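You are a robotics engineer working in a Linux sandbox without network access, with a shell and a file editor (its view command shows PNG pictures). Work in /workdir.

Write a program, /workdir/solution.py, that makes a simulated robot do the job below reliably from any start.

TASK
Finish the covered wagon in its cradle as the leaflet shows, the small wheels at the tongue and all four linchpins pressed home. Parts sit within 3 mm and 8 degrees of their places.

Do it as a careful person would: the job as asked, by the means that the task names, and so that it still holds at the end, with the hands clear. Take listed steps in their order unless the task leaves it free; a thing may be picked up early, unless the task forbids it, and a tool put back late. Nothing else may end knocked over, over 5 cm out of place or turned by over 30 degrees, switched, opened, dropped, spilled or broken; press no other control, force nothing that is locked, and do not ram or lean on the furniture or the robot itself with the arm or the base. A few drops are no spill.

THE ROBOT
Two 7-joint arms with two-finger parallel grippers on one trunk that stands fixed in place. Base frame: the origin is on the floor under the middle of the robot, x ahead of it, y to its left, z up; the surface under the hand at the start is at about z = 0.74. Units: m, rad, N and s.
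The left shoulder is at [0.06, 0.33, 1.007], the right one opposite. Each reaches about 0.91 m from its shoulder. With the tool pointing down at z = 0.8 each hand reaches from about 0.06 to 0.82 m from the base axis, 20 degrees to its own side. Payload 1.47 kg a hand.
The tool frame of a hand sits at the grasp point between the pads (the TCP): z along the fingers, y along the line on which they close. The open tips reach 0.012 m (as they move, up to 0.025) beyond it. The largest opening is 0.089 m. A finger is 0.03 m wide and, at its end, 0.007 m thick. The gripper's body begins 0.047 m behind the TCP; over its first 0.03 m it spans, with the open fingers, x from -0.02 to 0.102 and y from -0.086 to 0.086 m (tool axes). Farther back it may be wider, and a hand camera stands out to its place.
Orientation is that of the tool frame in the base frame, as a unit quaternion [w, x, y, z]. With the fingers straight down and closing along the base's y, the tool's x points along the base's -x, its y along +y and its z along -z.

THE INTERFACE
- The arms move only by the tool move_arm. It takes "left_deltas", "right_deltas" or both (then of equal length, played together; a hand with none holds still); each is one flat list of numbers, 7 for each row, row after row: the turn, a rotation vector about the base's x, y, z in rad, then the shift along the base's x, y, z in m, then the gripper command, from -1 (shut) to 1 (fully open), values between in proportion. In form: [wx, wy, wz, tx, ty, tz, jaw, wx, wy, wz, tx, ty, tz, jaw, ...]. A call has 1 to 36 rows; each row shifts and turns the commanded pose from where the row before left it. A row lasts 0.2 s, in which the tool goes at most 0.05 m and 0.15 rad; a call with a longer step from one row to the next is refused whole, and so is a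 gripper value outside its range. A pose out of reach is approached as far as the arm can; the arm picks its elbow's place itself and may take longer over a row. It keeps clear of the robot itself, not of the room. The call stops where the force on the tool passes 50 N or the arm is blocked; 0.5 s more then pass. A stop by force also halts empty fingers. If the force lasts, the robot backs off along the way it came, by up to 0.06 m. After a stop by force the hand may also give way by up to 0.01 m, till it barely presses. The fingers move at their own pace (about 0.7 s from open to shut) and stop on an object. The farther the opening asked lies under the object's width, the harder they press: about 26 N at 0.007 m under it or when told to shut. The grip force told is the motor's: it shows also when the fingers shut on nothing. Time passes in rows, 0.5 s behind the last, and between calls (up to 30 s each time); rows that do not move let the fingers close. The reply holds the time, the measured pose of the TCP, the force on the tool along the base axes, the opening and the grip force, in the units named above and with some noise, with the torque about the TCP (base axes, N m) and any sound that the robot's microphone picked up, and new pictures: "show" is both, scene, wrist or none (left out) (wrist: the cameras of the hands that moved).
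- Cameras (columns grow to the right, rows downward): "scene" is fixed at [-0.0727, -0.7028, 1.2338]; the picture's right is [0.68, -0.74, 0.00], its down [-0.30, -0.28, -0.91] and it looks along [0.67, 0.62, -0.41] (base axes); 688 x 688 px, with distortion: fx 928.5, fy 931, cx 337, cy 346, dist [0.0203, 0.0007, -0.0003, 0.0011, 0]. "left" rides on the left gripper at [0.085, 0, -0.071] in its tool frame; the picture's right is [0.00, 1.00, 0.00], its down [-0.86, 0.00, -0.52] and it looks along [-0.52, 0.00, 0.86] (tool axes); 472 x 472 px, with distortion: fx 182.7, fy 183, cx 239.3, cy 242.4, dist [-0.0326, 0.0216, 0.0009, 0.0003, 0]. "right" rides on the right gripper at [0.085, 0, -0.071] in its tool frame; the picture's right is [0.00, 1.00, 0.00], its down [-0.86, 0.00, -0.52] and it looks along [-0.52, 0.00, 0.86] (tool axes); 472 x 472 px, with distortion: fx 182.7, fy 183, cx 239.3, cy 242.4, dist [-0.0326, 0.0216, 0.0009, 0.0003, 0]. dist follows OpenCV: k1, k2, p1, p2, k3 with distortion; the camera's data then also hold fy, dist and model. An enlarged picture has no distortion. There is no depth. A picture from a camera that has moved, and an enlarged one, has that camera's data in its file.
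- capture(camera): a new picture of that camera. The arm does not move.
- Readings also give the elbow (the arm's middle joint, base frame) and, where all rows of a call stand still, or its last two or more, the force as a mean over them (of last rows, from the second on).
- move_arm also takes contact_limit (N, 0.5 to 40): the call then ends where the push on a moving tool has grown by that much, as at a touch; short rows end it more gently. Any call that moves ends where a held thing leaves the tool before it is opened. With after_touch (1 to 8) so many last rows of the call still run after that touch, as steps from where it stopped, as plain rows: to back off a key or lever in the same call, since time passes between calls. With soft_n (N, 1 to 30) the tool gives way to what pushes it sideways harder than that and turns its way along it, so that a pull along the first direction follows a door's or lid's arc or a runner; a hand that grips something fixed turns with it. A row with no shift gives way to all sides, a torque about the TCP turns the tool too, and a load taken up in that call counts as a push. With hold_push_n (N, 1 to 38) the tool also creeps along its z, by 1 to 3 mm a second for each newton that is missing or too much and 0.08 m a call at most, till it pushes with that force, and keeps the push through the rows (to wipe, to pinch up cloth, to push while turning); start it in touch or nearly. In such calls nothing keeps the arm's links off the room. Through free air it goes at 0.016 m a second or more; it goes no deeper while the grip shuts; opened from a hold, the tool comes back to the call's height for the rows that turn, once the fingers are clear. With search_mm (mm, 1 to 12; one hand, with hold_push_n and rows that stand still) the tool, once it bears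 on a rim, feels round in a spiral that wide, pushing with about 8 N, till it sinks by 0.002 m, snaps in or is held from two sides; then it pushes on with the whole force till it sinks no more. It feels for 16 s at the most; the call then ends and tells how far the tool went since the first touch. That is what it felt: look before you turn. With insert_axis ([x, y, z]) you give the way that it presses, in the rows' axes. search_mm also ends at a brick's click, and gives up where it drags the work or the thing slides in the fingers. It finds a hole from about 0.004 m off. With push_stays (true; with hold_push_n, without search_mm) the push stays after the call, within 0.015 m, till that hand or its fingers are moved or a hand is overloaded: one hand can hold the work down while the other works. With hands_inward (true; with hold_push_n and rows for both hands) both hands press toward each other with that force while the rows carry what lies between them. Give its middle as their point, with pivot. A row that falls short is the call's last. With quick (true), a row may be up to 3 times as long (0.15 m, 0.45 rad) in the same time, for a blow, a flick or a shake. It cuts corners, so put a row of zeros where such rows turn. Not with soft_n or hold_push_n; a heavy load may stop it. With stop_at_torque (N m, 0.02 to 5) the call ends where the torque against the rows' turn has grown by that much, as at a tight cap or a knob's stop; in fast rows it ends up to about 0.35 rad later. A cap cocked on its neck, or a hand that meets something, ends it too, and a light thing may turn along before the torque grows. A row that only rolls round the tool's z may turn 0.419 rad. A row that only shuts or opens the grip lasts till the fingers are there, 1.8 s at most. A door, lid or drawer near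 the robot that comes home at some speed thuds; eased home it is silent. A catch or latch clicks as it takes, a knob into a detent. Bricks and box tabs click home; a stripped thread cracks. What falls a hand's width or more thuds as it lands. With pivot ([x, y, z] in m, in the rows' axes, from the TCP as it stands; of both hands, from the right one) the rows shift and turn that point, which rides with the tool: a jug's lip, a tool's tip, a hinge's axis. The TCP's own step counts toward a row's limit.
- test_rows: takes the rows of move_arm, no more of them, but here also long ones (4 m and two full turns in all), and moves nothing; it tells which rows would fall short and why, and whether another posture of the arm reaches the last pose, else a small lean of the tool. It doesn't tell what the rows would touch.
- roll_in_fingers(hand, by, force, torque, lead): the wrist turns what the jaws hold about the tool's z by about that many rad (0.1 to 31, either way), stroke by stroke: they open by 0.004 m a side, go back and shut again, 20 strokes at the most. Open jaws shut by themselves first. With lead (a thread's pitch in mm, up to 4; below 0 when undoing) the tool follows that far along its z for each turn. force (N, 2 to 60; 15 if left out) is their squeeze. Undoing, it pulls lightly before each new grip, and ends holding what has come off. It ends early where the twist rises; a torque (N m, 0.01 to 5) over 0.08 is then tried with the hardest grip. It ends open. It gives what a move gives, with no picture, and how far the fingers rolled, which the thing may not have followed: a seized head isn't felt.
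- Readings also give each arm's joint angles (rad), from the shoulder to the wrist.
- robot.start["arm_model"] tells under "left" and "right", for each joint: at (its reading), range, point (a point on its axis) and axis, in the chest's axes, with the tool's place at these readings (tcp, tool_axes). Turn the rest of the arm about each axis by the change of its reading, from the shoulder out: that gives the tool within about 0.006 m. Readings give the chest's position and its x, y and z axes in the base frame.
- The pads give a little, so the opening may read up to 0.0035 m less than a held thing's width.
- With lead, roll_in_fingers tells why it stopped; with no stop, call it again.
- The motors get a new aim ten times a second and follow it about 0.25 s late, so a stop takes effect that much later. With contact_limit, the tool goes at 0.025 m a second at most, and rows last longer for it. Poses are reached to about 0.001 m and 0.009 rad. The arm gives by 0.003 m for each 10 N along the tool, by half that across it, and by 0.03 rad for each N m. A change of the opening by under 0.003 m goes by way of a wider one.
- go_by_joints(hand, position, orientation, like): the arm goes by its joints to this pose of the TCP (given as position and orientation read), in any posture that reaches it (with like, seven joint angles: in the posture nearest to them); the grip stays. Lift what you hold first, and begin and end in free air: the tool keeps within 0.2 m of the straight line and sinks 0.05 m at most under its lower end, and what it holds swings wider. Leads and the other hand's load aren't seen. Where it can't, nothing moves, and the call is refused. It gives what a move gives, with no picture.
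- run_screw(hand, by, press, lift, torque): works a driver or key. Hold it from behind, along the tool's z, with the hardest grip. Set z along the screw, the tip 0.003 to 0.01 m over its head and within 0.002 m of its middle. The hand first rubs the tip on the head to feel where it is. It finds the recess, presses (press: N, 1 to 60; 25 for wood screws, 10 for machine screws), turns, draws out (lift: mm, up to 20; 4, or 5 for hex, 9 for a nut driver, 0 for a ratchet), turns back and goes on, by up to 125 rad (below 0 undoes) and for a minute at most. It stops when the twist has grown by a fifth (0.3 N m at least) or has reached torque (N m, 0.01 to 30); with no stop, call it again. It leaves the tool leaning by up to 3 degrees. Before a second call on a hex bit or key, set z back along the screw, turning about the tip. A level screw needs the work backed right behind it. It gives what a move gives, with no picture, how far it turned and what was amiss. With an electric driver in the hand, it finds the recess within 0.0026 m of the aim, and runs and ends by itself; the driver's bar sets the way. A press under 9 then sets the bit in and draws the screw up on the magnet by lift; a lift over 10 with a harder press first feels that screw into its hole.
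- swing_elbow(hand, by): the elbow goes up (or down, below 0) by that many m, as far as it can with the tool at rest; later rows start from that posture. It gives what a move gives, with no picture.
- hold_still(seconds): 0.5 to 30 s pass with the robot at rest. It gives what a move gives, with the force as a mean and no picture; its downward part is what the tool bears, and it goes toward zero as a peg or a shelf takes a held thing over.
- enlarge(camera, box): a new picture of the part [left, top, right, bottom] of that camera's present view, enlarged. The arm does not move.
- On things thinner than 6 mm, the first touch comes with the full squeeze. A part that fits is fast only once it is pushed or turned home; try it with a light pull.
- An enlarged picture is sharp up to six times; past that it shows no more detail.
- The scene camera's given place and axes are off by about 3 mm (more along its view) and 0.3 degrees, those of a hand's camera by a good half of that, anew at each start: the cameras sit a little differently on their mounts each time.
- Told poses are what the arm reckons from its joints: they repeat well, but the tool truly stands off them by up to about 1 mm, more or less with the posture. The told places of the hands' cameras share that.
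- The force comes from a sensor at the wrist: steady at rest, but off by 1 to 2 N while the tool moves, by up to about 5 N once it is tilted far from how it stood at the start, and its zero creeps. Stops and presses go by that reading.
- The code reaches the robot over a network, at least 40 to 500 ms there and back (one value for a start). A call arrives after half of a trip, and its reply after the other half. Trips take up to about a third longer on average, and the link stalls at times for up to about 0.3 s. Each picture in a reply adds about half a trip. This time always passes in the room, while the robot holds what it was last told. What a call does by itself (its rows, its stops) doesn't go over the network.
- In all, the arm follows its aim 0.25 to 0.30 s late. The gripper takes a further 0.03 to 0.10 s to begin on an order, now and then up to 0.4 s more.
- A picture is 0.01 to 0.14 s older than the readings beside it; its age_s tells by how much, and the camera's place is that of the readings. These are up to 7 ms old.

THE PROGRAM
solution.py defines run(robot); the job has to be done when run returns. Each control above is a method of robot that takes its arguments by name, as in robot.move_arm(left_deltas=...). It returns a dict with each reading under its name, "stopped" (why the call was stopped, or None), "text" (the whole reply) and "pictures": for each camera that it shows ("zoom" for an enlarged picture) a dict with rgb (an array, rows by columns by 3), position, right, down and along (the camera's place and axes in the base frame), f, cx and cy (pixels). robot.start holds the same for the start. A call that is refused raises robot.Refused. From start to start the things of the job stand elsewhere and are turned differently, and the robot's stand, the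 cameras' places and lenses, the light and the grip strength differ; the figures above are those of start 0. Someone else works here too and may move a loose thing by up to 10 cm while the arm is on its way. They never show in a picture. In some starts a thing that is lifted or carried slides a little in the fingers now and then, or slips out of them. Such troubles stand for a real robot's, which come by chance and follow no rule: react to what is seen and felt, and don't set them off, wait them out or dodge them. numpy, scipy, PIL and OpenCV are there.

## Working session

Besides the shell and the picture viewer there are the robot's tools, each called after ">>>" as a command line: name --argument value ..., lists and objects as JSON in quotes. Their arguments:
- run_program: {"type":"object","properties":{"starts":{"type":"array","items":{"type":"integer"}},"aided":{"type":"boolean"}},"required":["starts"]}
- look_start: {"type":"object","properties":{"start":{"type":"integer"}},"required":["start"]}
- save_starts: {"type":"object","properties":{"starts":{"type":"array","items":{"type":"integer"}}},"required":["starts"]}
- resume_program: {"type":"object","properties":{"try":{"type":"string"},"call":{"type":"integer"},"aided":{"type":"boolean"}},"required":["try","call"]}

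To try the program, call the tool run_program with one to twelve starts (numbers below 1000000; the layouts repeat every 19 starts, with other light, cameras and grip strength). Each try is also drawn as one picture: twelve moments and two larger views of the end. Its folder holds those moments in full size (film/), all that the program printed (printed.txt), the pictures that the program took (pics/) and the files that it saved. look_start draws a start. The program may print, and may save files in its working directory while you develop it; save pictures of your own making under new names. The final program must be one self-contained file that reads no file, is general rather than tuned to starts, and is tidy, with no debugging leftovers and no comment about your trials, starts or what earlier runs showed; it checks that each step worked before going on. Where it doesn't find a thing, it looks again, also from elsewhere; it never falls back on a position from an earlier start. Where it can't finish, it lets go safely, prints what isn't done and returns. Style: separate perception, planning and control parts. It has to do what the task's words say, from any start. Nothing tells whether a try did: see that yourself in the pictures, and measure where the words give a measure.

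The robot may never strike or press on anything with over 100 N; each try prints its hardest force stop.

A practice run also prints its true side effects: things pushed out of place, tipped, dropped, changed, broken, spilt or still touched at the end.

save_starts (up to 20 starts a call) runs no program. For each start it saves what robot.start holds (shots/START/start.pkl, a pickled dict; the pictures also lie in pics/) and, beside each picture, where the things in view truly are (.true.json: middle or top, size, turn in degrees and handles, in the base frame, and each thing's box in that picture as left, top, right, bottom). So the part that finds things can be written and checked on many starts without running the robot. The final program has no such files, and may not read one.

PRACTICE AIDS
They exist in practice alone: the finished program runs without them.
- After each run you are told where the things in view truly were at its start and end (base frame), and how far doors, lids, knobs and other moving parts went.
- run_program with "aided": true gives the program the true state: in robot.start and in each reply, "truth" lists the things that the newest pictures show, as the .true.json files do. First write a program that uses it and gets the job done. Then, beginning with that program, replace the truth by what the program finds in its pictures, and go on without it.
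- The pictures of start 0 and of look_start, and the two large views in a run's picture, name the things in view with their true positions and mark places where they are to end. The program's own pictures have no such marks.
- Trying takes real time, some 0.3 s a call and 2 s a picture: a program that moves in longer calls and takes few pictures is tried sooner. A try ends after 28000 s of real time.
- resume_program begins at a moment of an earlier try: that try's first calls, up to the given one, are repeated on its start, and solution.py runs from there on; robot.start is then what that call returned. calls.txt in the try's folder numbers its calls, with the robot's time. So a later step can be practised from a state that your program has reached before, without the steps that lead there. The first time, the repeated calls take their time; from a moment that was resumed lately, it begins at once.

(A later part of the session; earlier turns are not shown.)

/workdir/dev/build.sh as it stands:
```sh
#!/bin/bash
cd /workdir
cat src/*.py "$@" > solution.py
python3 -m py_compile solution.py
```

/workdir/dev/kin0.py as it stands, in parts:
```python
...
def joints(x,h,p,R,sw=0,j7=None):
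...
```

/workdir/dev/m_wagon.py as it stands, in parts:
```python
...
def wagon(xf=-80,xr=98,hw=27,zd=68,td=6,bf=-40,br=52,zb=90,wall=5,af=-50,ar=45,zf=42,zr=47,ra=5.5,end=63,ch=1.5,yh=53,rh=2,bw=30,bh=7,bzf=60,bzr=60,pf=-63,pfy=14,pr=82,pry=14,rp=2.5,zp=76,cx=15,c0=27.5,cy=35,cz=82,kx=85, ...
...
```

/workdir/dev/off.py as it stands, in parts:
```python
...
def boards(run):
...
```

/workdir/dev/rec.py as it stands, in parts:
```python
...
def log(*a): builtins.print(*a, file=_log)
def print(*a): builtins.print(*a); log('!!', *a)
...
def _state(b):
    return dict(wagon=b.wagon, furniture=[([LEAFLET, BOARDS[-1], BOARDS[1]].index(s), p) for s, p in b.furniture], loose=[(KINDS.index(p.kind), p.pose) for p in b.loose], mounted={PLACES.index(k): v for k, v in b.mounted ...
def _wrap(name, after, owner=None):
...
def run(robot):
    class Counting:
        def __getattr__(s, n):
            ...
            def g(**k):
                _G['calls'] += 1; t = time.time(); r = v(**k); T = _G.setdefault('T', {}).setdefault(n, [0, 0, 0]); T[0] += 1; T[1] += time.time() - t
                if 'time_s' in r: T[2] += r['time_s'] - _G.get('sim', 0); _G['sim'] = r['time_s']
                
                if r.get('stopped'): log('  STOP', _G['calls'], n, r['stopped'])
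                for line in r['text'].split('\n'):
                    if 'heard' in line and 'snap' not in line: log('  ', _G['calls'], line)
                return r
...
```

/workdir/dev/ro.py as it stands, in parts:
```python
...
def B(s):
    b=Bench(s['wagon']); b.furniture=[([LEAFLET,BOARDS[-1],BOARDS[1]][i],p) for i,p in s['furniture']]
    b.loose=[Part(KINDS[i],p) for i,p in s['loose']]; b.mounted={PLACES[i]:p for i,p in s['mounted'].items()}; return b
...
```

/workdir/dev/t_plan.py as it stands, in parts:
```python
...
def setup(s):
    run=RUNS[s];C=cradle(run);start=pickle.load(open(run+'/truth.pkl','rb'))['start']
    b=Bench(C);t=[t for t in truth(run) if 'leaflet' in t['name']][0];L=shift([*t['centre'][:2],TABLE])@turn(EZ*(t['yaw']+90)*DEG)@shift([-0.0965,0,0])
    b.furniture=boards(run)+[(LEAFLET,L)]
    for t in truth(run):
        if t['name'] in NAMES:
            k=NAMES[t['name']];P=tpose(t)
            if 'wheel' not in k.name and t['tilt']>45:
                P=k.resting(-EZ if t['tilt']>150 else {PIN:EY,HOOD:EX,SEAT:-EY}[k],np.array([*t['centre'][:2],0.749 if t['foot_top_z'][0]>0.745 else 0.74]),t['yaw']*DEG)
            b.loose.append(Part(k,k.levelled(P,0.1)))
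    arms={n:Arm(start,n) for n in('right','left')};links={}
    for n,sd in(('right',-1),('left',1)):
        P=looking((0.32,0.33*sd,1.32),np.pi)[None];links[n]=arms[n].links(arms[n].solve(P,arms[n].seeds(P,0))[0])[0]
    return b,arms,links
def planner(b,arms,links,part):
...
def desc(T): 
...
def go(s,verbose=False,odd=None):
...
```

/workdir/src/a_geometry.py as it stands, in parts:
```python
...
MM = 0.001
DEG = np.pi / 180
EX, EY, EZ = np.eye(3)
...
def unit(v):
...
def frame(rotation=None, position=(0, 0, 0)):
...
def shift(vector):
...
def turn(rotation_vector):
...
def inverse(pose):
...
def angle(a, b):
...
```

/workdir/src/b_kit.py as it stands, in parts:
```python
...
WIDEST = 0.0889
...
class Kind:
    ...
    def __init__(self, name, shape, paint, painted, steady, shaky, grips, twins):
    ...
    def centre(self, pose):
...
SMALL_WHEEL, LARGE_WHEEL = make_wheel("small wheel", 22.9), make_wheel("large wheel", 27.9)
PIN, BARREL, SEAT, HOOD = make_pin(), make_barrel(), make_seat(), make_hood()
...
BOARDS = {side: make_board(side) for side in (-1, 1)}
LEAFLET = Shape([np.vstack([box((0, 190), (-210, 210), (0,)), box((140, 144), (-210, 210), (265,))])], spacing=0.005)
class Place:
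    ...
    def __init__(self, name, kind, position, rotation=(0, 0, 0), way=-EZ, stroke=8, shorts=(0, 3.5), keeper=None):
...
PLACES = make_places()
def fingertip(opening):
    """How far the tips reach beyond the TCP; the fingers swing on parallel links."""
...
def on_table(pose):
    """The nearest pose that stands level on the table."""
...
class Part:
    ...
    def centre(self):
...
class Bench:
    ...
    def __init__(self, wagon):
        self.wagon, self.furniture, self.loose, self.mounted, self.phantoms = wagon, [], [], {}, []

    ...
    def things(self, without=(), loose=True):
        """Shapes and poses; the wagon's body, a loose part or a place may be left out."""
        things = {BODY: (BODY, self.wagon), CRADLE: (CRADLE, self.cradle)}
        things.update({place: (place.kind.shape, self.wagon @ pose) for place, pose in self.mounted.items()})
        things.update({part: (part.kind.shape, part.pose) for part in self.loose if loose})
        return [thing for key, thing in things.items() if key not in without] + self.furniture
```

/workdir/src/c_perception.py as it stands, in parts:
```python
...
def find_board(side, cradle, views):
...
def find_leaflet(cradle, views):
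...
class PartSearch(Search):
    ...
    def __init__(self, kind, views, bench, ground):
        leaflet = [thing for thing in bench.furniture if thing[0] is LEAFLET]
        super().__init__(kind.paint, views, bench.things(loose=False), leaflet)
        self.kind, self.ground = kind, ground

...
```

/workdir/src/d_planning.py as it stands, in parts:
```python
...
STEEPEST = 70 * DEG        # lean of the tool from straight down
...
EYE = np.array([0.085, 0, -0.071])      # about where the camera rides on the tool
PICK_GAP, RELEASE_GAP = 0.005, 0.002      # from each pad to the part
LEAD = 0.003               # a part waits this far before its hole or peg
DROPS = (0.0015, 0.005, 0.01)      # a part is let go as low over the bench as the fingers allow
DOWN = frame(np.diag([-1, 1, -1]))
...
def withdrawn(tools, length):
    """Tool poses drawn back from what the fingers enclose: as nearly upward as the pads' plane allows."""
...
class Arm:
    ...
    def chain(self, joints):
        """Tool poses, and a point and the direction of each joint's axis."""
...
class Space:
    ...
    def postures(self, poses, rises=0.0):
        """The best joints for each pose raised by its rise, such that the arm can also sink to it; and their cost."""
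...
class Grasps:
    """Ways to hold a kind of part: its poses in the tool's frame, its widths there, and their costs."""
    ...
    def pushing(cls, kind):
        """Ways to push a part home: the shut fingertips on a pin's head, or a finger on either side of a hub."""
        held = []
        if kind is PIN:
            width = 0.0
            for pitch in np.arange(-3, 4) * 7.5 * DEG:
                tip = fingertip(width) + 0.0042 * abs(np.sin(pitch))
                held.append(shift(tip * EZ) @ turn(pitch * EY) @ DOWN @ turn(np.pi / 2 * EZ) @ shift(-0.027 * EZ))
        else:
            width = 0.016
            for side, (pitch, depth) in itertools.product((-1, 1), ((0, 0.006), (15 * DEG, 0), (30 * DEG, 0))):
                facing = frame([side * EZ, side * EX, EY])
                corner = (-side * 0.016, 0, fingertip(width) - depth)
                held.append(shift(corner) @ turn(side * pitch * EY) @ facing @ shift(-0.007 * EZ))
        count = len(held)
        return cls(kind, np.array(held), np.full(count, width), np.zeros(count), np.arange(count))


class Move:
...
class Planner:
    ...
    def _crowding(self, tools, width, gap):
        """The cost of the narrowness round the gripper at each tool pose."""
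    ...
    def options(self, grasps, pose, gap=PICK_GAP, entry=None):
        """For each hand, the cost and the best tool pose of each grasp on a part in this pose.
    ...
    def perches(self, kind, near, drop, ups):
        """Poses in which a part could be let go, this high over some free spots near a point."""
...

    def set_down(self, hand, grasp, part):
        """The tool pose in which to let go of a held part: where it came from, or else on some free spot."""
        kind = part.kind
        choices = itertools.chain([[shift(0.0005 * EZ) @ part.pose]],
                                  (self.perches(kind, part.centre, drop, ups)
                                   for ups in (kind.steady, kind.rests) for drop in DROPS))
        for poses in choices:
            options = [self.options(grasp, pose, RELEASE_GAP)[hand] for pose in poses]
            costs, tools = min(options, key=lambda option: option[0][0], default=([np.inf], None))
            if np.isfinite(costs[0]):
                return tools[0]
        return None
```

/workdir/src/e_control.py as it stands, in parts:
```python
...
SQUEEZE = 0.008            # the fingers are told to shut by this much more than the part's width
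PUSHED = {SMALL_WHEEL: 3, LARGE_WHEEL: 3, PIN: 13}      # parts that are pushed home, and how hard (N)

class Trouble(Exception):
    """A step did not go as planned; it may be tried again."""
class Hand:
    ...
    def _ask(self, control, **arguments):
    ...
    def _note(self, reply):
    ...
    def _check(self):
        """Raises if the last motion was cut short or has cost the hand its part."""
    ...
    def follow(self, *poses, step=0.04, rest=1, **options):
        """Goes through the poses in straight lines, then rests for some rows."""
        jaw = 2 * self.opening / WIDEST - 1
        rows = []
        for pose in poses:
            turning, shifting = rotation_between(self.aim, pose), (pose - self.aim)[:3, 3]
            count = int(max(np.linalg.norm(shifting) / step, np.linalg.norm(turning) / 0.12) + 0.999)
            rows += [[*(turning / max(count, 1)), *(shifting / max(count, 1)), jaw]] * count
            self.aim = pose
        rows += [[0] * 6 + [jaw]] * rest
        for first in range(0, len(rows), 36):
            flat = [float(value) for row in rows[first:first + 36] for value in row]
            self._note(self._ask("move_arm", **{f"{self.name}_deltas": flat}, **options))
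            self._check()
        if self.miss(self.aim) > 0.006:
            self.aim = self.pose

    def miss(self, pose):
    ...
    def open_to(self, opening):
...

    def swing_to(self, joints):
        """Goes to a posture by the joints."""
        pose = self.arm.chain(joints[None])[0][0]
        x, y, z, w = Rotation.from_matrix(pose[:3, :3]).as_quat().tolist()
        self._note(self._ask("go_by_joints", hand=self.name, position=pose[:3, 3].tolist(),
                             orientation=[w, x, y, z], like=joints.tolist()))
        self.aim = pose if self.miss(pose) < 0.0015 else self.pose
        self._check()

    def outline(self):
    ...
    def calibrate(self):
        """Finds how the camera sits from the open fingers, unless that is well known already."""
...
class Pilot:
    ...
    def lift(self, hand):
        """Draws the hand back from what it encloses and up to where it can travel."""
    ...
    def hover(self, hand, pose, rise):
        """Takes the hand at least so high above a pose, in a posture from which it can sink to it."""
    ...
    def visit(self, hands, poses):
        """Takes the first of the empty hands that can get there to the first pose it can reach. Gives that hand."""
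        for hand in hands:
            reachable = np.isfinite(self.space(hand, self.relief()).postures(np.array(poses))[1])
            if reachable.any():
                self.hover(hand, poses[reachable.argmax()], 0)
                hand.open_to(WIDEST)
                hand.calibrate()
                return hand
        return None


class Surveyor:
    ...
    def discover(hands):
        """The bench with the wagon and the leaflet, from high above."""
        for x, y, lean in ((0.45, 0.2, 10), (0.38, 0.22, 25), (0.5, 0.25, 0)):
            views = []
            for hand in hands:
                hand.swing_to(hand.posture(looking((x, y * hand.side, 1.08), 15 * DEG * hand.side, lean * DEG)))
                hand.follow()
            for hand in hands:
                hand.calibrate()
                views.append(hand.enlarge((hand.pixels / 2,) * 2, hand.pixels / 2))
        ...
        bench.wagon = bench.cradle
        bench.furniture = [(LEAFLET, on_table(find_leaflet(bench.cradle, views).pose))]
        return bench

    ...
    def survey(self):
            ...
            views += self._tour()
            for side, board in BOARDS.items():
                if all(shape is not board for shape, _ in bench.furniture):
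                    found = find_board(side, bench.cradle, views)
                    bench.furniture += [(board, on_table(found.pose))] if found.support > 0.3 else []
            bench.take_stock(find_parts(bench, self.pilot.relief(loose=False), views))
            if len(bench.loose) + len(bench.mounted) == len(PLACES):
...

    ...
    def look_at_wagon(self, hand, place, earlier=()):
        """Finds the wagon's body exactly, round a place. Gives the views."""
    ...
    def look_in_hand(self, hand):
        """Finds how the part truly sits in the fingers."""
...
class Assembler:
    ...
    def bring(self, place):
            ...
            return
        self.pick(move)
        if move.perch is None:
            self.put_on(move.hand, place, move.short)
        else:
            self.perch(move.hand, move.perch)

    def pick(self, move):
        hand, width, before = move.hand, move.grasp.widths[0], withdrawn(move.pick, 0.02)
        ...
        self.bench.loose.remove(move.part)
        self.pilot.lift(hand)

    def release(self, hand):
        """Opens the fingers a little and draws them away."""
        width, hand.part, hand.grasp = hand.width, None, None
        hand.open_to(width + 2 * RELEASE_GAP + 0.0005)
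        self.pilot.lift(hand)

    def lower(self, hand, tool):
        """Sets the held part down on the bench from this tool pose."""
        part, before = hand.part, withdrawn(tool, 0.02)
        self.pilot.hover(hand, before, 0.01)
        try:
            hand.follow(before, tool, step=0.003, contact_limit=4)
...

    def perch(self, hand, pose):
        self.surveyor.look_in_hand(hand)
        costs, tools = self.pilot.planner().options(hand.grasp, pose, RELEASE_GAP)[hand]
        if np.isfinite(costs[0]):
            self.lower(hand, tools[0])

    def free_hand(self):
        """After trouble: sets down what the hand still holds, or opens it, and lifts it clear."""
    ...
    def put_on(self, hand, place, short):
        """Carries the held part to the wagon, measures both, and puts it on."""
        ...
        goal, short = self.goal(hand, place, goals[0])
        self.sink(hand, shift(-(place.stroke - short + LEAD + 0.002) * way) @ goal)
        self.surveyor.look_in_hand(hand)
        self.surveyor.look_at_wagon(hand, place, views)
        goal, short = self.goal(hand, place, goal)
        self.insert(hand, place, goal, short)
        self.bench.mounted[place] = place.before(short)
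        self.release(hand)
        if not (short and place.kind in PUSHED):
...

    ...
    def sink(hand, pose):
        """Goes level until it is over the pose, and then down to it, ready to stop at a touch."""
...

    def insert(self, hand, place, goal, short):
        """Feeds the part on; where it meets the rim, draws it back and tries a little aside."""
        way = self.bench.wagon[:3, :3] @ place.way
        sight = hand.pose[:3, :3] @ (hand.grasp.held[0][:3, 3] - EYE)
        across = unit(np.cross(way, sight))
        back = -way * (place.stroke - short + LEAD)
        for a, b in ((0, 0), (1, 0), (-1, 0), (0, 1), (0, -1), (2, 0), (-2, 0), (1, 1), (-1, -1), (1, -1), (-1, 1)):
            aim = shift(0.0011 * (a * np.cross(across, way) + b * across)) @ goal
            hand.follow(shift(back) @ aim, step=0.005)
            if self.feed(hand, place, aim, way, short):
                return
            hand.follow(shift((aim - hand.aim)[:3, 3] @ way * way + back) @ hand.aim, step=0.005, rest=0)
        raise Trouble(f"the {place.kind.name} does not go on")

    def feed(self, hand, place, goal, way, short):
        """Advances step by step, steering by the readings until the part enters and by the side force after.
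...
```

```bash
cd /workdir/dev; export OMP_NUM_THREADS=1 OPENBLAS_NUM_THREADS=1; cat > t_push7.py <<'E'
from t_plan import *
b,arms,links=setup(7)
for p in PLACES[:5]: b.mounted[p]=p.pose
b.loose=[]
place=PLACES[5]
pl=planner(b,arms,links,None)
g=Grasps.pushing(place.kind)
pose=b.wagon@place.pose
entry=-b.wagon[:3,:3]@place.way*(0.019+LEAD)
for k in range(len(g.held)):
    for tw in place.kind.twins:
        T=pose@tw@inverse(g.held[k])
        if angle(-T[:3,2],EZ)<STEEPEST and abs(np.arcsin(T[2,1]))<32*DEG:
            w=g.widths[k]
            print(k,desc(T),pl._crowding(T[None],w,0),pl._crowding(withdrawn(T[None],0.02),w,0),pl._crowding(shift(entry)@T[None],w,0),[s.postures(T[None],0.06)[1][0].round(1) for s in pl.spaces.values()])
E
python3 t_push7.py
```

```text
0 lean30 cant-30 cam90 [inf] [inf] [inf] [np.float64(inf), np.float64(inf)]
0 lean15 cant-15 cam90 [inf] [inf] [inf] [np.float64(inf), np.float64(inf)]
0 lean0 cant-0 cam90 [inf] [inf] [inf] [np.float64(inf), np.float64(inf)]
0 lean15 cant15 cam90 [inf] [inf] [inf] [np.float64(0.4), np.float64(inf)]
0 lean30 cant30 cam90 [inf] [inf] [inf] [np.float64(0.1), np.float64(0.6)]
0 lean0 cant0 cam-90 [3.] [0.] [0.] [np.float64(inf), np.float64(inf)]
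0 lean15 cant-15 cam-90 [inf] [0.] [0.] [np.float64(0.8), np.float64(1.6)]
0 lean30 cant-30 cam-90 [inf] [0.] [0.] [np.float64(0.0), np.float64(0.2)]
0 lean30 cant30 cam-90 [inf] [0.] [0.] [np.float64(inf), np.float64(inf)]
0 lean15 cant15 cam-90 [inf] [0.] [0.] [np.float64(inf), np.float64(inf)]
1 lean33 cant-30 cam82 [inf] [inf] [inf] [np.float64(inf), np.float64(inf)]
1 lean21 cant-15 cam86 [inf] [inf] [inf] [np.float64(inf), np.float64(inf)]
1 lean15 cant-0 cam90 [inf] [inf] [inf] [np.float64(inf), np.float64(inf)]
1 lean21 cant15 cam94 [inf] [inf] [inf] [np.float64(0.1), np.float64(inf)]
1 lean33 cant30 cam98 [inf] [inf] [inf] [np.float64(0.3), np.float64(inf)]
1 lean15 cant0 cam-90 [3.] [0.] [0.] [np.float64(inf), np.float64(inf)]
1 lean21 cant-15 cam-94 [inf] [0.] [0.] [np.float64(inf), np.float64(0.6)]
1 lean33 cant-30 cam-98 [inf] [0.] [0.] [np.float64(0.6), np.float64(0.0)]
1 lean33 cant30 cam-82 [inf] [0.] [0.] [np.float64(inf), np.float64(inf)]
1 lean21 cant15 cam-86 [inf] [0.] [0.] [np.float64(inf), np.float64(inf)]
2 lean41 cant-30 cam74 [inf] [inf] [inf] [np.float64(inf), np.float64(inf)]
2 lean33 cant-15 cam82 [inf] [inf] [inf] [np.float64(inf), np.float64(inf)]
2 lean30 cant-0 cam90 [inf] [inf] [inf] [np.float64(0.9), np.float64(inf)]
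2 lean33 cant15 cam98 [inf] [inf] [inf] [np.float64(0.0), np.float64(inf)]
2 lean41 cant30 cam106 [inf] [inf] [inf] [np.float64(0.4), np.float64(inf)]
2 lean30 cant0 cam-90 [3.] [0.] [0.] [np.float64(inf), np.float64(inf)]
2 lean33 cant-15 cam-98 [inf] [0.] [0.] [np.float64(inf), np.float64(0.3)]
2 lean41 cant-30 cam-106 [inf] [0.] [0.] [np.float64(inf), np.float64(0.2)]
2 lean41 cant30 cam-74 [inf] [0.] [0.] [np.float64(inf), np.float64(inf)]
2 lean33 cant15 cam-82 [inf] [0.] [0.] [np.float64(inf), np.float64(inf)]
3 lean30 cant30 cam-90 [inf] [inf] [inf] [np.float64(inf), np.float64(inf)]
3 lean15 cant15 cam-90 [inf] [inf] [inf] [np.float64(inf), np.float64(inf)]
3 lean0 cant0 cam-90 [inf] [inf] [inf] [np.float64(inf), np.float64(inf)]
3 lean15 cant-15 cam-90 [inf] [inf] [inf] [np.float64(0.4), np.float64(inf)]
3 lean30 cant-30 cam-90 [inf] [inf] [inf] [np.float64(0.1), np.float64(0.6)]
3 lean0 cant0 cam90 [3.] [0.] [0.] [np.float64(inf), np.float64(inf)]
3 lean15 cant15 cam90 [inf] [0.] [0.] [np.float64(0.8), np.float64(1.6)]
3 lean30 cant30 cam90 [inf] [0.] [0.] [np.float64(0.0), np.float64(0.2)]
3 lean30 cant-30 cam90 [inf] [0.] [0.] [np.float64(inf), np.float64(inf)]
3 lean15 cant-15 cam90 [inf] [0.] [0.] [np.float64(inf), np.float64(inf)]
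4 lean-33 cant30 cam-98 [inf] [inf] [inf] [np.float64(inf), np.float64(inf)]
4 lean-21 cant15 cam-94 [inf] [inf] [inf] [np.float64(inf), np.float64(inf)]
4 lean-15 cant0 cam-90 [inf] [inf] [inf] [np.float64(inf), np.float64(inf)]
4 lean-21 cant-15 cam-86 [inf] [inf] [inf] [np.float64(0.1), np.float64(inf)]
4 lean-33 cant-30 cam-82 [inf] [inf] [inf] [np.float64(0.3), np.float64(inf)]
4 lean-15 cant0 cam90 [3.] [0.] [0.] [np.float64(inf), np.float64(inf)]
4 lean-21 cant15 cam86 [inf] [0.] [0.] [np.float64(inf), np.float64(0.6)]
4 lean-33 cant30 cam82 [inf] [0.] [0.] [np.float64(0.4), np.float64(0.0)]
4 lean-33 cant-30 cam98 [inf] [0.] [0.] [np.float64(inf), np.float64(inf)]
4 lean-21 cant-15 cam94 [inf] [0.] [0.] [np.float64(inf), np.float64(inf)]
5 lean-41 cant30 cam-106 [inf] [inf] [inf] [np.float64(inf), np.float64(inf)]
5 lean-33 cant15 cam-98 [inf] [inf] [inf] [np.float64(inf), np.float64(inf)]
5 lean-30 cant0 cam-90 [inf] [inf] [inf] [np.float64(0.9), np.float64(inf)]
5 lean-33 cant-15 cam-82 [inf] [inf] [inf] [np.float64(0.0), np.float64(inf)]
5 lean-41 cant-30 cam-74 [inf] [inf] [inf] [np.float64(0.2), np.float64(inf)]
5 lean-30 cant0 cam90 [3.] [0.] [0.] [np.float64(inf), np.float64(inf)]
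5 lean-33 cant15 cam82 [inf] [0.] [0.] [np.float64(inf), np.float64(0.3)]
5 lean-41 cant30 cam74 [inf] [0.] [0.] [np.float64(inf), np.float64(0.2)]
5 lean-41 cant-30 cam106 [inf] [0.] [0.] [np.float64(inf), np.float64(inf)]
5 lean-33 cant-15 cam98 [inf] [0.] [0.] [np.float64(inf), np.float64(inf)]
```

```bash
cd /workdir; cp -r src /tmp/src_bak1; python3 - <<'E'
import re
def sub(path, old, new):
    s=open(path).read(); assert s.count(old)==1,(path,old[:60],s.count(old)); open(path,'w').write(s.replace(old,new))
c='src/e_control.py'; d='src/d_planning.py'

sub(c,'''    def swing_to(self, joints):
        """Goes to a posture by the joints."""
        pose = self.arm.chain(joints[None])[0][0]
        x, y, z, w = Rotation.from_matrix(pose[:3, :3]).as_quat().tolist()
        self._note(self._ask("go_by_joints", hand=self.name, position=pose[:3, 3].tolist(),
                             orientation=[w, x, y, z], like=joints.tolist()))
        self.aim = pose if self.miss(pose) < 0.0015 else self.pose
        self._check()
''','''    def swing_to(self, joints, splits=2):
        """Goes to a posture by the joints; in halves if the robot finds no way in one go."""
        pose = self.arm.chain(joints[None])[0][0]
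        x, y, z, w = Rotation.from_matrix(pose[:3, :3]).as_quat().tolist()
        try:
            self._note(self._ask("go_by_joints", hand=self.name, position=pose[:3, 3].tolist(),
                                 orientation=[w, x, y, z], like=joints.tolist()))
        except Trouble:
            if not splits:
                raise
            for posture in ((self.joints + joints) / 2, joints):
                self.swing_to(posture, splits - 1)
        self.aim = pose if self.miss(pose) < 0.0015 else self.pose
        self._check()
''')

sub(c,'''            if reachable.any():
                self.hover(hand, poses[reachable.argmax()], 0)
                hand.open_to(WIDEST)
                hand.calibrate()
                return hand
        return None
''','''            if not reachable.any():
                continue
            try:
                self.hover(hand, poses[reachable.argmax()], 0)
            except Trouble as trouble:
                print(f"Looking round: {trouble}")
                continue
            hand.open_to(WIDEST)
            hand.calibrate()
            return hand
        return None
''')

sub(c,'''            for side, board in BOARDS.items():
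                if all(shape is not board for shape, _ in bench.furniture):
                    found = find_board(side, bench.cradle, views)
                    bench.furniture += [(board, on_table(found.pose))] if found.support > 0.3 else []
''','''            for side, board in BOARDS.items():
                found = find_board(side, bench.cradle, views)
                if found.support > 0.3:
                    bench.furniture[board] = on_table(found.pose)
''')
sub(c,'''        bench.furniture = [(LEAFLET, on_table(find_leaflet(bench.cradle, views).pose))]
''','''        bench.furniture[LEAFLET] = on_table(find_leaflet(bench.cradle, views).pose)
''')
sub('src/b_kit.py','''        self.wagon, self.furniture, self.loose, self.mounted, self.phantoms = wagon, [], [], {}, []''',
'''        self.wagon, self.furniture, self.loose, self.mounted, self.phantoms = wagon, {}, [], {}, []''')
sub('src/b_kit.py','''if key not in without] + self.furniture''','''if key not in without] + list(self.furniture.items())''')
sub('src/c_perception.py','''        leaflet = [thing for thing in bench.furniture if thing[0] is LEAFLET]
        super().__init__(kind.paint, views, bench.things(loose=False), leaflet)
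''','''        super().__init__(kind.paint, views, bench.things(loose=False), [(LEAFLET, bench.furniture[LEAFLET])])
''')

sub(c,'''        if move.perch is None:
            self.put_on(move.hand, place, move.short)
        else:
            self.perch(move.hand, move.perch)
''','''        if move.perch is None:
            self.put_on(move.hand, place, move.short)
        else:
            self.surveyor.look_in_hand(move.hand)
            self.set_down(move.hand, move.perch)
''')
sub(c,'''    def lower(self, hand, tool):
        """Sets the held part down on the bench from this tool pose."""
        part, before = hand.part, withdrawn(tool, 0.02)
        self.pilot.hover(hand, before, 0.01)
''','''    def set_down(self, hand, pose):
        """Sets the held part down on the bench, in this pose if it can."""
        tool = self.pilot.planner().letting_go(hand, hand.grasp, pose, hand.pose)
        if tool is None:
            raise Trouble(f"no room to set the {hand.part.kind.name} down")
        part, before = hand.part, withdrawn(tool, 0.02)
        self.pilot.hover(hand, before, 0.01)
''')
sub(c,'''    def perch(self, hand, pose):
        self.surveyor.look_in_hand(hand)
        costs, tools = self.pilot.planner().options(hand.grasp, pose, RELEASE_GAP)[hand]
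        if np.isfinite(costs[0]):
            self.lower(hand, tools[0])

''','')
sub(c,'''            self.pilot.lift(hand)
            tool = self.pilot.planner().set_down(hand, hand.grasp, hand.part)
            if tool is None:
                raise Trouble(f"no room to set the {hand.part.kind.name} down")
            self.lower(hand, tool)
''','''            self.pilot.lift(hand)
            self.set_down(hand, shift(0.0005 * EZ) @ hand.part.pose)
''')
sub(d,'''    def set_down(self, hand, grasp, part):
        """The tool pose in which to let go of a held part: where it came from, or else on some free spot."""
        kind = part.kind
        choices = itertools.chain([[shift(0.0005 * EZ) @ part.pose]],
                                  (self.perches(kind, part.centre, drop, ups)
                                   for ups in (kind.steady, kind.rests) for drop in DROPS))
''','''    def letting_go(self, hand, grasp, pose, tool):
        """The tool pose in which to let go of a held part.

        That is in the given pose if it can be, else on a free spot: lying well, or at least as the tool now holds it.
        """
        kind, as_held = grasp.kind, [(tool @ grasp.held[0])[2, :3]]
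        choices = itertools.chain([[shift(rise * EZ) @ pose] for rise in (0, 0.0015, 0.004)],
                                  (self.perches(kind, kind.centre(pose), drop, ups)
                                   for ups in (kind.steady, kind.rests, as_held) for drop in DROPS))
''')
sub(d,'''            width = 0.0
            for pitch in np.arange(-3, 4) * 7.5 * DEG:
                tip = fingertip(width) + 0.0042 * abs(np.sin(pitch))
                held.append(shift(tip * EZ) @ turn(pitch * EY) @ DOWN @ turn(np.pi / 2 * EZ) @ shift(-0.027 * EZ))
        else:
            width = 0.016
            for side, (pitch, depth) in itertools.product((-1, 1), ((0, 0.006), (15 * DEG, 0), (30 * DEG, 0))):
                facing = frame([side * EZ, side * EX, EY])
                corner = (-side * 0.016, 0, fingertip(width) - depth)
                held.append(shift(corner) @ turn(side * pitch * EY) @ facing @ shift(-0.007 * EZ))
        count = len(held)
        return cls(kind, np.array(held), np.full(count, width), np.zeros(count), np.arange(count))
''','''            for pitch in np.arange(-3, 4) * 7.5 * DEG:
                tip = fingertip(0) + 0.0042 * abs(np.sin(pitch))
                held = shift(tip * EZ) @ turn(pitch * EY) @ DOWN @ turn(np.pi / 2 * EZ) @ shift(-0.027 * EZ)
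                rows.append((held, 0.0, 0, len(rows)))
        else:
            stances = ((0, 0.006), (15 * DEG, 0), (30 * DEG, 0))
            for side, (pitch, depth), (width, cost) in itertools.product((-1, 1), stances, ((0.016, 0), (0.019, 5))):
                facing = frame([side * EZ, side * EX, EY])
                corner = (-side * 0.016, 0, fingertip(width) - depth)
                held = shift(corner) @ turn(side * pitch * EY) @ facing @ shift(-0.007 * EZ)
                rows.append((held, width, cost, len(rows)))
        return cls(kind, *(np.array(column) for column in zip(*rows)))
''')
sub(d,'''        held = []
        if kind is PIN:''','''        rows = []
        if kind is PIN:''')

sub(c,'''        self.sink(hand, shift(-(place.stroke - short + LEAD + 0.002) * way) @ goal)
        self.surveyor.look_in_hand(hand)
        self.surveyor.look_at_wagon(hand, place, views)
        goal, short = self.goal(hand, place, goal)
        self.insert(hand, place, goal, short)
        self.bench.mounted[place] = place.before(short)
''','''        self.sink(hand, shift(-(place.stroke - short + LEAD + 0.002) * way) @ goal)
        short = self.insert(hand, place, goal, views)
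        self.bench.mounted[place] = place.before(short)
''')
sub(c,'''    def insert(self, hand, place, goal, short):
        """Feeds the part on; where it meets the rim, draws it back and tries a little aside."""
        way = self.bench.wagon[:3, :3] @ place.way
        sight = hand.pose[:3, :3] @ (hand.grasp.held[0][:3, 3] - EYE)
        across = unit(np.cross(way, sight))
        back = -way * (place.stroke - short + LEAD)
        for a, b in ((0, 0), (1, 0), (-1, 0), (0, 1), (0, -1), (2, 0), (-2, 0), (1, 1), (-1, -1), (1, -1), (-1, 1)):
            aim = shift(0.0011 * (a * np.cross(across, way) + b * across)) @ goal
            hand.follow(shift(back) @ aim, step=0.005)
            if self.feed(hand, place, aim, way, short):
                return
            hand.follow(shift((aim - hand.aim)[:3, 3] @ way * way + back) @ hand.aim, step=0.005, rest=0)
        raise Trouble(f"the {place.kind.name} does not go on")
''','''    def insert(self, hand, place, goal, views):
        """Measures the part and the wagon again and feeds the part on. Gives how far from home that leaves it.

        Where the part meets the rim, it is drawn back, measured anew and tried a little aside.
        """
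        for deeper, aside in SEARCH:
            self.surveyor.look_in_hand(hand)
            self.surveyor.look_at_wagon(hand, place, views)
            goal, short = self.goal(hand, place, goal)
            way = self.bench.wagon[:3, :3] @ place.way
            across = unit(np.cross(way, goal[:3, :3] @ (hand.grasp.held[0][:3, 3] - EYE)))
            aim = shift(deeper * np.cross(across, way) + aside * across) @ goal
            back = place.stroke - short + LEAD
            hand.follow(shift(-back * way) @ aim, step=0.005)
            if self.feed(hand, place, aim, way, short):
                return short
            hand.follow(shift(((aim - hand.aim)[:3, 3] @ way - back - 0.002) * way) @ hand.aim, step=0.005)
        raise Trouble(f"the {place.kind.name} does not go on")
''')
sub(c,'''PUSHED = {SMALL_WHEEL''','''SEARCH = np.array([(0, 0), (0, 0), (1, 0), (-1, 0), (0, 1), (0, -1), (2, 0), (-2, 0)]) * 0.9 * MM      # tries at a hole
PUSHED = {SMALL_WHEEL''')
sub('dev/rec.py',"for s, p in b.furniture]","for s, p in b.furniture.items()]")
sub('dev/ro.py',"b.furniture=[([LEAFLET,BOARDS[-1],BOARDS[1]][i],p) for i,p in s['furniture']]","b.furniture={[LEAFLET,BOARDS[-1],BOARDS[1]][i]:p for i,p in s['furniture']}")
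sub('dev/t_plan.py',"b.furniture=boards(run)+[(LEAFLET,L)]","b.furniture=dict(boards(run)+[(LEAFLET,L)])")
E
grep -n "furniture" src/*.py dev/t_odd.py; cat dev/t_odd.py | head -40
```

```text
src/b_kit.py:282:        self.wagon, self.furniture, self.loose, self.mounted, self.phantoms = wagon, {}, [], {}, []
src/b_kit.py:302:        return [thing for key, thing in things.items() if key not in without] + list(self.furniture.items())
src/c_perception.py:322:        super().__init__(kind.paint, views, bench.things(loose=False), [(LEAFLET, bench.furniture[LEAFLET])])
src/e_control.py:249:        bench.furniture[LEAFLET] = on_table(find_leaflet(bench.cradle, views).pose)
src/e_control.py:273:                    bench.furniture[board] = on_table(found.pose)
from t_plan import *
def job(a):
    s,ki,ui,seed=a;k=KINDS[ki];rng=np.random.default_rng(seed)
    b,arms,links=setup(s);place=[p for p in PLACES if p.kind is k][-1]
    for p in PLACES[:PLACES.index(place)]: b.mounted[p]=p.pose;b.loose.remove([q for q in b.loose if q.kind is p.kind][0])
    p=[q for q in b.loose if q.kind is k][0];P=planner(b,arms,links,p);sp=P.relief.flat_spots(b.cradle,k.shape.radius+0.01)
    p.pose=k.resting(k.rests[ui],sp[rng.integers(len(sp))],rng.uniform(0,6.3));t0=time.time()
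    m=P.direct(p,place);t=''
    if not m: m=P.detour(p,place);t='D'
    return (f"{t}{m.cost:.0f}"+('s' if m.short and k is PIN else '')+(f'^{(k.lowest(m.perch)-TABLE)*1e3%9:.0f}' if t else '') if m else 'NONE')+(f'({time.time()-t0:.0f}s)' if time.time()-t0>15 else '')
if __name__=='__main__':
    from multiprocessing import Pool
    with Pool(2) as pool:
        for ki,k in enumerate(KINDS):
            for ui,u in enumerate(k.rests):
                print(k.name,u,*pool.map(job,[(s,ki,ui,s+ui) for s in(0,4,7,12)]),flush=True)
```

```bash
cd /workdir; export OMP_NUM_THREADS=1 OPENBLAS_NUM_THREADS=1; python3 - <<'E'
def sub(path, old, new):
    s=open(path).read(); assert s.count(old)==1,(path,old[:60],s.count(old)); open(path,'w').write(s.replace(old,new))
c='src/e_control.py'
sub(c,'''            hand.follow(shift(((aim - hand.aim)[:3, 3] @ way - back - 0.002) * way) @ hand.aim, step=0.005)
''','''            hand.follow(shift(((aim - hand.aim)[:3, 3] @ way - back - 0.002) * way) @ hand.aim, step=0.005)
            views = []
''')
sub('dev/rec.py',"                _G['calls'] += 1; t = time.time(); r = v(**k);","""                _G['calls'] += 1; t = time.time()
                try: r = v(**k)
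                except robot.Refused as e:
                    log('  REFUSED', _G['calls'], n, str(e)[:150], np.round(k.get('like', 0), 2).tolist(), np.round(_G.get('j', {}).get(k.get('hand'), 0), 2).tolist()); raise
                if 'left_joint angles' in r: _G['j'] = {h: r[h + '_joint angles'] for h in ('left', 'right')}
               """)
E
grep -n -A6 "REFUSED" dev/rec.py | cut -c1-150; dev/build.sh dev/rec.py; cd dev; python3 t_plan.py 7 | sed -n 9,14p
```

```text
83:                    log('  REFUSED', _G['calls'], n, str(e)[:150], np.round(k.get('like', 0), 2).tolist(), np.round(_G.get('j', {}).get(k.get('hand
84-                if 'left_joint angles' in r: _G['j'] = {h: r[h + '_joint angles'] for h in ('left', 'right')}
85-                T = _G.setdefault('T', {}).setdefault(n, [0, 0, 0]); T[0] += 1; T[1] += time.time() - t
86-                if 'time_s' in r: T[2] += r['time_s'] - _G.get('sim', 0); _G['sim'] = r['time_s']
87-                
88-                if r.get('stopped'): log('  STOP', _G['calls'], n, r['stopped'])
89-                for line in r['text'].split('\n'):
right front wheel left  1.4 0.014 side,depth [4.  6.5] pick lean7 cant0 cam-88 place lean7 cant0 cam-90 0.9 1.6s
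   push right lean0 cant0 cam90 [ 0.   23.   18.95]
right rear wheel left  3.9 0.014 side,depth [4.  6.5] pick lean22 cant-0 cam-91 place lean27 cant-15 cam-96 2.5 1.6s
   push right lean15 cant15 cam90 [-4.91 23.   18.31]
right front linchpin right  3.2 0.0 side,depth [-12.    4.5] pick lean15 cant0 cam27 place lean15 cant0 cam90 0.2 2.1s
   push right lean7 cant0 cam0 [-3.23  0.   51.55]
```

>>> run_program --starts '[26,22,23]'

```text
start 26: the program ran to its end; ended at 920 s after 650 calls; force stops 0; side effects: none; picture: runs/014_start26/film.png
truly, at the start (base frame, m): small wagon wheel middle [0.632, 0.09, 0.772], turned 2.0 degrees; large wagon wheel middle [0.722, 0.09, 0.777], turned 179.0 degrees; water barrel middle [0.809, 0.152, 0.754], turned -85.0 degrees; wagon seat middle [0.521, 0.243, 0.758], turned -173.0 degrees; small wagon wheel middle [0.635, -0.235, 0.772], turned -2.0 degrees; large wagon wheel middle [0.725, -0.236, 0.777], turned 180.0 degrees; water barrel middle [0.535, -0.065, 0.754], turned 96.0 degrees; wagon hood middle [0.521, -0.231, 0.77], turned -33.0 degrees; linchpin middle [0.552, 0.148, 0.753], turned 12.0 degrees; linchpin middle [0.708, 0.148, 0.765], turned -90.0 degrees; linchpin middle [0.61, -0.4, 0.762], turned 151.0 degrees; linchpin middle [0.731, -0.383, 0.762], turned -179.0 degrees; wagon body middle [0.689, -0.085, 0.803], turned -90.0 degrees; wagon cradle middle [0.7, -0.085, 0.781], turned -90.0 degrees; hood and wheel board middle [0.682, -0.305, 0.753], turned -91.0 degrees
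truly, at the end (base frame, m): small wagon wheel middle [0.65, -0.046, 0.784], turned 0.0 degrees; large wagon wheel middle [0.745, -0.046, 0.789], turned 1.0 degrees; water barrel middle [0.782, -0.071, 0.822], turned 168.0 degrees; wagon seat middle [0.637, -0.086, 0.826], turned -90.0 degrees; small wagon wheel middle [0.65, -0.126, 0.784], turned -180.0 degrees; large wagon wheel middle [0.745, -0.125, 0.789], turned 180.0 degrees; water barrel middle [0.783, -0.099, 0.822], turned 171.0 degrees; wagon hood middle [0.707, -0.086, 0.851], turned 90.0 degrees; linchpin middle [0.65, -0.032, 0.79], turned 162.0 degrees; linchpin middle [0.745, -0.032, 0.796], turned -32.0 degrees; linchpin middle [0.651, -0.139, 0.79], turned -134.0 degrees; linchpin middle [0.746, -0.139, 0.795], turned -119.0 degrees
right barrel: the barrel cannot go on as it is held

start 22: the program ran to its end; ended at 837 s after 606 calls; force stops 0; side effects: none; picture: runs/014_start22/film.png
truly, at the start (base frame, m): small wagon wheel middle [0.392, 0.143, 0.772], turned 1.0 degrees; large wagon wheel middle [0.482, 0.142, 0.777], turned 179.0 degrees; water barrel middle [0.267, 0.001, 0.754], turned -61.0 degrees; wagon seat middle [0.366, 0.073, 0.758], turned -114.0 degrees; small wagon wheel middle [0.397, -0.176, 0.772], turned -2.0 degrees; large wagon wheel middle [0.487, -0.176, 0.777], turned -180.0 degrees; water barrel middle [0.327, -0.223, 0.754], turned -8.0 degrees; wagon hood middle [0.288, -0.347, 0.767], turned 3.0 degrees; linchpin middle [0.379, 0.214, 0.762], turned 0.0 degrees; linchpin middle [0.51, 0.219, 0.762], turned -43.0 degrees; linchpin middle [0.395, -0.318, 0.762], turned -140.0 degrees; linchpin middle [0.532, -0.251, 0.762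], turned -47.0 degrees; seat and wheel board middle [0.441, 0.212, 0.753], turned -91.0 degrees; wagon body middle [0.439, -0.035, 0.803], turned -90.0 degrees; wagon cradle middle [0.45, -0.035, 0.781], turned -90.0 degrees; hood and wheel board middle [0.445, -0.246, 0.753], turned -90.0 degrees
truly, at the end (base frame, m): small wagon wheel middle [0.4, 0.004, 0.784], turned 0.0 degrees; large wagon wheel middle [0.495, -0.074, 0.789], turned -180.0 degrees; water barrel middle [0.532, -0.049, 0.822], turned -169.0 degrees; wagon seat middle [0.387, -0.035, 0.826], turned -90.0 degrees; small wagon wheel middle [0.4, -0.075, 0.784], turned 0.0 degrees; large wagon wheel middle [0.495, 0.004, 0.789], turned -180.0 degrees; water barrel middle [0.531, -0.021, 0.822], turned -101.0 degrees; wagon hood middle [0.456, -0.035, 0.851], turned -90.0 degrees; linchpin middle [0.4, -0.089, 0.79], turned 123.0 degrees; linchpin middle [0.495, 0.019, 0.795], turned 3.0 degrees; linchpin middle [0.4, 0.018, 0.79], turned -53.0 degrees; linchpin middle [0.495, -0.088, 0.795], turned 121.0 degrees

start 23: the program ran to its end; ended at 1493 s after 877 calls; force stops 0; side effects: none; picture: runs/014_start23/film.png
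truly, at the start (base frame, m): small wagon wheel middle [0.387, 0.132, 0.772], turned 2.0 degrees; large wagon wheel middle [0.477, 0.132, 0.777], turned 180.0 degrees; water barrel middle [0.507, 0.064, 0.754], turned 87.0 degrees; wagon seat middle [0.3, 0.311, 0.753], turned 77.0 degrees; small wagon wheel middle [0.397, -0.181, 0.772], turned 4.0 degrees; large wagon wheel middle [0.487, -0.173, 0.777], turned -175.0 degrees; water barrel middle [0.431, -0.321, 0.763], turned 116.0 degrees; wagon hood middle [0.279, -0.392, 0.77], turned 117.0 degrees; linchpin middle [0.377, 0.192, 0.762], turned -111.0 degrees; linchpin middle [0.497, 0.171, 0.762], turned 178.0 degrees; linchpin middle [0.417, -0.269, 0.762], turned -104.0 degrees; linchpin middle [0.525, -0.322, 0.762], turned 145.0 degrees; wagon body middle [0.439, -0.035, 0.803], turned -90.0 degrees; wagon cradle middle [0.45, -0.035, 0.781], turned -90.0 degrees; seat and wheel board middle [0.435, 0.202, 0.753], turned -90.0 degrees; hood and wheel board middle [0.451, -0.246, 0.753], turned -85.0 degrees
truly, at the end (base frame, m): small wagon wheel middle [0.4, 0.005, 0.784], turned 0.0 degrees; large wagon wheel middle [0.494, -0.075, 0.789], turned -180.0 degrees; water barrel middle [0.532, -0.049, 0.822], turned 118.0 degrees; wagon seat middle [0.3, 0.311, 0.753], turned 77.0 degrees; small wagon wheel middle [0.4, -0.075, 0.784], turned 0.0 degrees; large wagon wheel middle [0.495, 0.004, 0.789], turned -180.0 degrees; water barrel middle [0.532, -0.021, 0.822], turned -95.0 degrees; wagon hood middle [0.279, -0.392, 0.77], turned 117.0 degrees; linchpin middle [0.495, -0.089, 0.795], turned -22.0 degrees; linchpin middle [0.494, 0.018, 0.795], turned -93.0 degrees; linchpin middle [0.4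, 0.018, 0.79], turned 121.0 degrees; linchpin middle [0.4, -0.089, 0.79], turned -65.0 degrees
truly, parts that move: mitre lock knob turns from 0 (shut) to 120 (open) degrees: -0 at the start, -0 to -0 on the way, -0 at the end; mitre gauge head turns from 0 (shut) to 60 (open) degrees: -0 at the start, -0 to -0 on the way, -0 at the end
seat: the robot refused: it found no way there; nothing moved
seat: the robot refused: it found no way there; nothing moved
Looking round: no free way for the left arm
seat: the robot refused: it found no way there; nothing moved
seat: the robot refused: it found no way there; nothing moved
seat: the robot refused: it found no way there; nothing moved
Looking round: no free way for the left arm
seat: the robot refused: it found no way there; nothing moved
seat: the robot refused: it found no way there; nothing moved
seat: the robot refused: it found no way there; nothing moved
Looking round: no free way for the left arm
Not done: seat, hood
```

```bash
cd /workdir/runs; sed -n '/^seat/,$p' 014_start23/log.txt | cut -c1-260 | grep -v "^  body" | grep -v "^  mounted" | head -40; echo; grep -A14 "right barrel \[" 014_start26/log.txt | cut -c1-220 | grep -v "^  body\|^  mounted"; grep -h "REFUSED\|STOP" 014_start22/log.txt 014_start26/log.txt; grep -A7 "^hood" 014_start22/log.txt | cut -c1-200| grep -v "^  body\|^  mounted"
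```

```text
seat [call 506, 1213s] right c4.3 short0 lean45 cant-0 cam-13 held [-5.1  0.0 21.2] at [-149.0  343.7   12.3]
  REFUSED 507 go_by_joints it found no way there; nothing moved [1.46, 1.0, 0.0, 1.06, -0.82, 1.3, 2.01] [0.57, 0.45, 0.05, 1.66, -0.14, 1.11, -0.88]
  REFUSED 509 go_by_joints it found no way there; nothing moved [1.46, 1.0, 0.0, 1.06, -0.82, 1.3, 2.01] [1.02, 0.72, 0.03, 1.37, -0.48, 1.2, 0.56]
  REFUSED 511 go_by_joints it found no way there; nothing moved [1.46, 1.0, 0.0, 1.06, -0.82, 1.3, 2.01] [1.25, 0.86, -0.01, 1.22, -0.63, 1.25, 1.28]
!! seat: the robot refused: it found no way there; nothing moved
PARTS 98 113 se[-149  346   12]t90 ho[-171 -358   30]t0
seat [call 554, 1307s] right c4.8 short0 lean45 cant-0 cam-13 held [-5.1  0.0 21.2] at [-149.4  345.9   12.3]
  REFUSED 556 go_by_joints it found no way there; nothing moved [1.46, 1.01, 0.0, 1.07, -0.82, 1.29, 2.02] [-0.0, -0.33, 0.0, 1.26, 0.0, 2.21, 0.0]
  REFUSED 558 go_by_joints it found no way there; nothing moved [1.46, 1.01, 0.0, 1.07, -0.82, 1.29, 2.02] [0.7, 0.34, 0.04, 1.16, -0.42, 1.76, 1.01]
  REFUSED 560 go_by_joints it found no way there; nothing moved [1.46, 1.01, 0.0, 1.07, -0.82, 1.29, 2.02] [1.07, 0.67, 0.03, 1.12, -0.63, 1.52, 1.52]
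!! seat: the robot refused: it found no way there; nothing moved
!! Looking round: no free way for the left arm
PARTS 118 131 se[-149  345   12]t90 ho[-171 -357   30]t0
seat [call 598, 1417s] right c4.8 short0 lean45 cant0 cam-13 held [-5.1  0.0 21.2] at [-149.3  345.1   12.3]
  REFUSED 600 go_by_joints it found no way there; nothing moved [1.46, 1.01, 0.0, 1.07, -0.82, 1.29, 2.02] [-0.03, -0.33, 0.02, 1.27, 0.0, 2.21, -0.01]
  REFUSED 602 go_by_joints it found no way there; nothing moved [1.46, 1.01, 0.0, 1.07, -0.82, 1.29, 2.02] [0.7, 0.34, 0.04, 1.17, -0.42, 1.75, 1.01]
  REFUSED 604 go_by_joints it found no way there; nothing moved [1.46, 1.01, 0.0, 1.07, -0.82, 1.29, 2.02] [1.08, 0.67, 0.02, 1.12, -0.61, 1.52, 1.51]
!! seat: the robot refused: it found no way there; nothing moved
PARTS 136 151 ho[-170 -357   30]t0 se[-149  346   12]t90
seat [call 646, 1532s] right c4.8 short0 lean45 cant0 cam-13 held [-5.1  0.0 21.2] at [-149.3  345.6   12.3]
  REFUSED 648 go_by_joints it found no way there; nothing moved [1.46, 1.02, 0.0, 1.06, -0.82, 1.3, 2.02] [0.01, -0.33, -0.0, 1.27, -0.0, 2.2, 0.0]
  REFUSED 650 go_by_joints it found no way there; nothing moved [1.46, 1.02, 0.0, 1.06, -0.82, 1.3, 2.02] [0.72, 0.34, 0.01, 1.17, -0.41, 1.75, 1.01]
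  REFUSED 652 go_by_joints it found no way there; nothing moved [1.46, 1.02, 0.0, 1.06, -0.82, 1.3, 2.02] [1.09, 0.68, 0.0, 1.11, -0.61, 1.53, 1.5]
!! seat: the robot refused: it found no way there; nothing moved
PARTS 156 171 ho[-171 -358   30]t0 se[-149  346   12]t90
seat [call 693, 1635s] right c4.8 short0 lean45 cant0 cam-13 held [-5.1  0.0 21.2] at [-149.1  345.5   12.3]
  REFUSED 695 go_by_joints it found no way there; nothing moved [1.46, 1.01, 0.0, 1.07, -0.82, 1.29, 2.02] [-0.0, -0.33, 0.0, 1.26, 0.0, 2.21, -0.0]
  REFUSED 697 go_by_joints it found no way there; nothing moved [1.46, 1.01, 0.0, 1.07, -0.82, 1.29, 2.02] [0.7, 0.34, 0.04, 1.17, -0.43, 1.75, 1.02]
  REFUSED 699 go_by_joints it found no way there; nothing moved [1.46, 1.01, 0.0, 1.07, -0.82, 1.29, 2.02] [1.07, 0.67, 0.04, 1.13, -0.63, 1.52, 1.52]
!! seat: the robot refused: it found no way there; nothing moved
!! Looking round: no free way for the left arm
PARTS 176 189 ho[-171 -357   30]t0 se[-149  345   12]t90
seat [call 737, 1740s] right c4.8 short0 lean45 cant0 cam-13 held [-5.1  0.0 21.2] at [-149.1  345.1   12.3]
  REFUSED 739 go_by_joints it found no way there; nothing moved [1.46, 1.01, 0.0, 1.07, -0.82, 1.29, 2.02] [-0.01, -0.33, 0.01, 1.26, 0.0, 2.21, -0.0]
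  REFUSED 741 go_by_joints it found no way there; nothing moved [1.46, 1.01, 0.0, 1.07, -0.82, 1.29, 2.02] [0.71, 0.35, 0.02, 1.16, -0.42, 1.76, 1.01]
  REFUSED 743 go_by_joints it found no way there; nothing moved [1.46, 1.01, 0.0, 1.07, -0.82, 1.29, 2.02] [1.09, 0.68, -0.0, 1.11, -0.61, 1.53, 1.51]
!! seat: the robot refused: it found no way there; nothing moved
PARTS 194 209 ho[-170 -356   30]t0 se[-149  346   12]t90
seat [call 785, 1848s] right c4.8 short0 lean45 cant0 cam-13 held [-5.1  0.0 21.2] at [-149.1  345.6   12.3]
  REFUSED 787 go_by_joints it found no way there; nothing moved [1.46, 1.01, 0.0, 1.06, -0.82, 1.3, 2.02] [0.0, -0.33, -0.0, 1.26, 0.0, 2.21, 0.0]

right barrel [call 475, 1036s] left c8.5 short4 lean45 cant-0 cam32 held [-11.8   0.0  23.2] at [109.1 236.6  14.0]
  again [90, 91] m0.88 [ 0.1 -1.1  0.7][-0.0 -0.0 -2.0] low0.7 tw2
!! right barrel: the barrel cannot go on as it is held
PARTS 96 109 se[-179  327   18]t0 ba[109 238  14]t0 ho[-180 -145   30]t0
right barrel [call 534, 1161s] left c7.7 short4 lean45 cant0 cam31 held [-9.8  0.0 23.2] at [109.1 237.6  14.0]
  again [110, 111] m0.89 [ 0.4 -1.4 -0.1][ 0.0 -0.0 -1.1] low-0.1 tw1
  held 112 s0.65 L97 [-0.5  0.1 -0.0][0.1 1.1 0.1]
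  held 114 s0.64 L99 [-0.1  0.0  0.1][-0.0  0.0 -0.1]
 9.6:0.4/0.1a0.5 8.5:0.3/0.3a0.3 7.6:0.4/0.2a0.1 6.6:0.5/0.1a0.2 4.7:0.5/0.2a0.2 3.4:0.2/0.1 1.3:0.4/0.1 0.7:0.4/0.2 -0.6:0.7/0.3 True lean44 cant-0 cam-75 off [ 0.4  0.5 -0.6]
seat [call 570, 1232s] left c0.7 short0 lean22 cant0 cam-83 held [-0.3  0.0 13.5] at [-179.6  327.7   18.0]
  again [117, 118] m0.75 [-0.2  1.5 -0.5][0.0 0.0 0.4] low-0.5 tw0
  held 119 s0.56 L425 [-0.6  0.0  0.1][-0.1  0.7  0.1]
  held 121 s0.48 L426 [ 0.3 -0.1  0.0][ 0.2 -1.1  0.4]
hood [call 533, 1162s] left c6.7 short0 PERCH lean37 cant-0 cam-87 held [-0.0 -0.0 11.8] at [-160.5 -312.8   27.0]
  again [101, 102] m0.75 [-1.0  0.1 -1.3][0.0 0.0 0.0] low-1.3 tw0
  held 103 s0.51 L831 [-0.0 -0.0 -0.1][-0.3  0.9  0.0]
hood [call 556, 1209s] left c3.6 short0 lean-45 cant-0 cam-90 held [ 3.5  0.0 13.9] at [-180.5   99.7   46.0]
  again [104, 105] m0.80 [ 0.8  0.2 -0.2][0.0 0.0 0.5] low-0.2 tw0
  held 106 s0.51 L764 [-0.9  0.0  0.1][ 0.1 -0.0  0.3]
  held 108 s0.54 L764 [ 0.0 -0.0  0.0][0.1 0.1 0.1]
 10.4:0.1/0.3a0.4 9.1:-0.0/0.3a0.5 7.9:-0.0/0.3a0.8 6.9:0.1/0.4a0.7 5.5:-0.1/0.6 4.4:0.1/0.5 3.1:-0.1/0.4 1.0:0.1/0.6 -0.2:0.4/0.5 True lean45 cant0 cam0 off [ 0.4  0.2 -0.2]
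```

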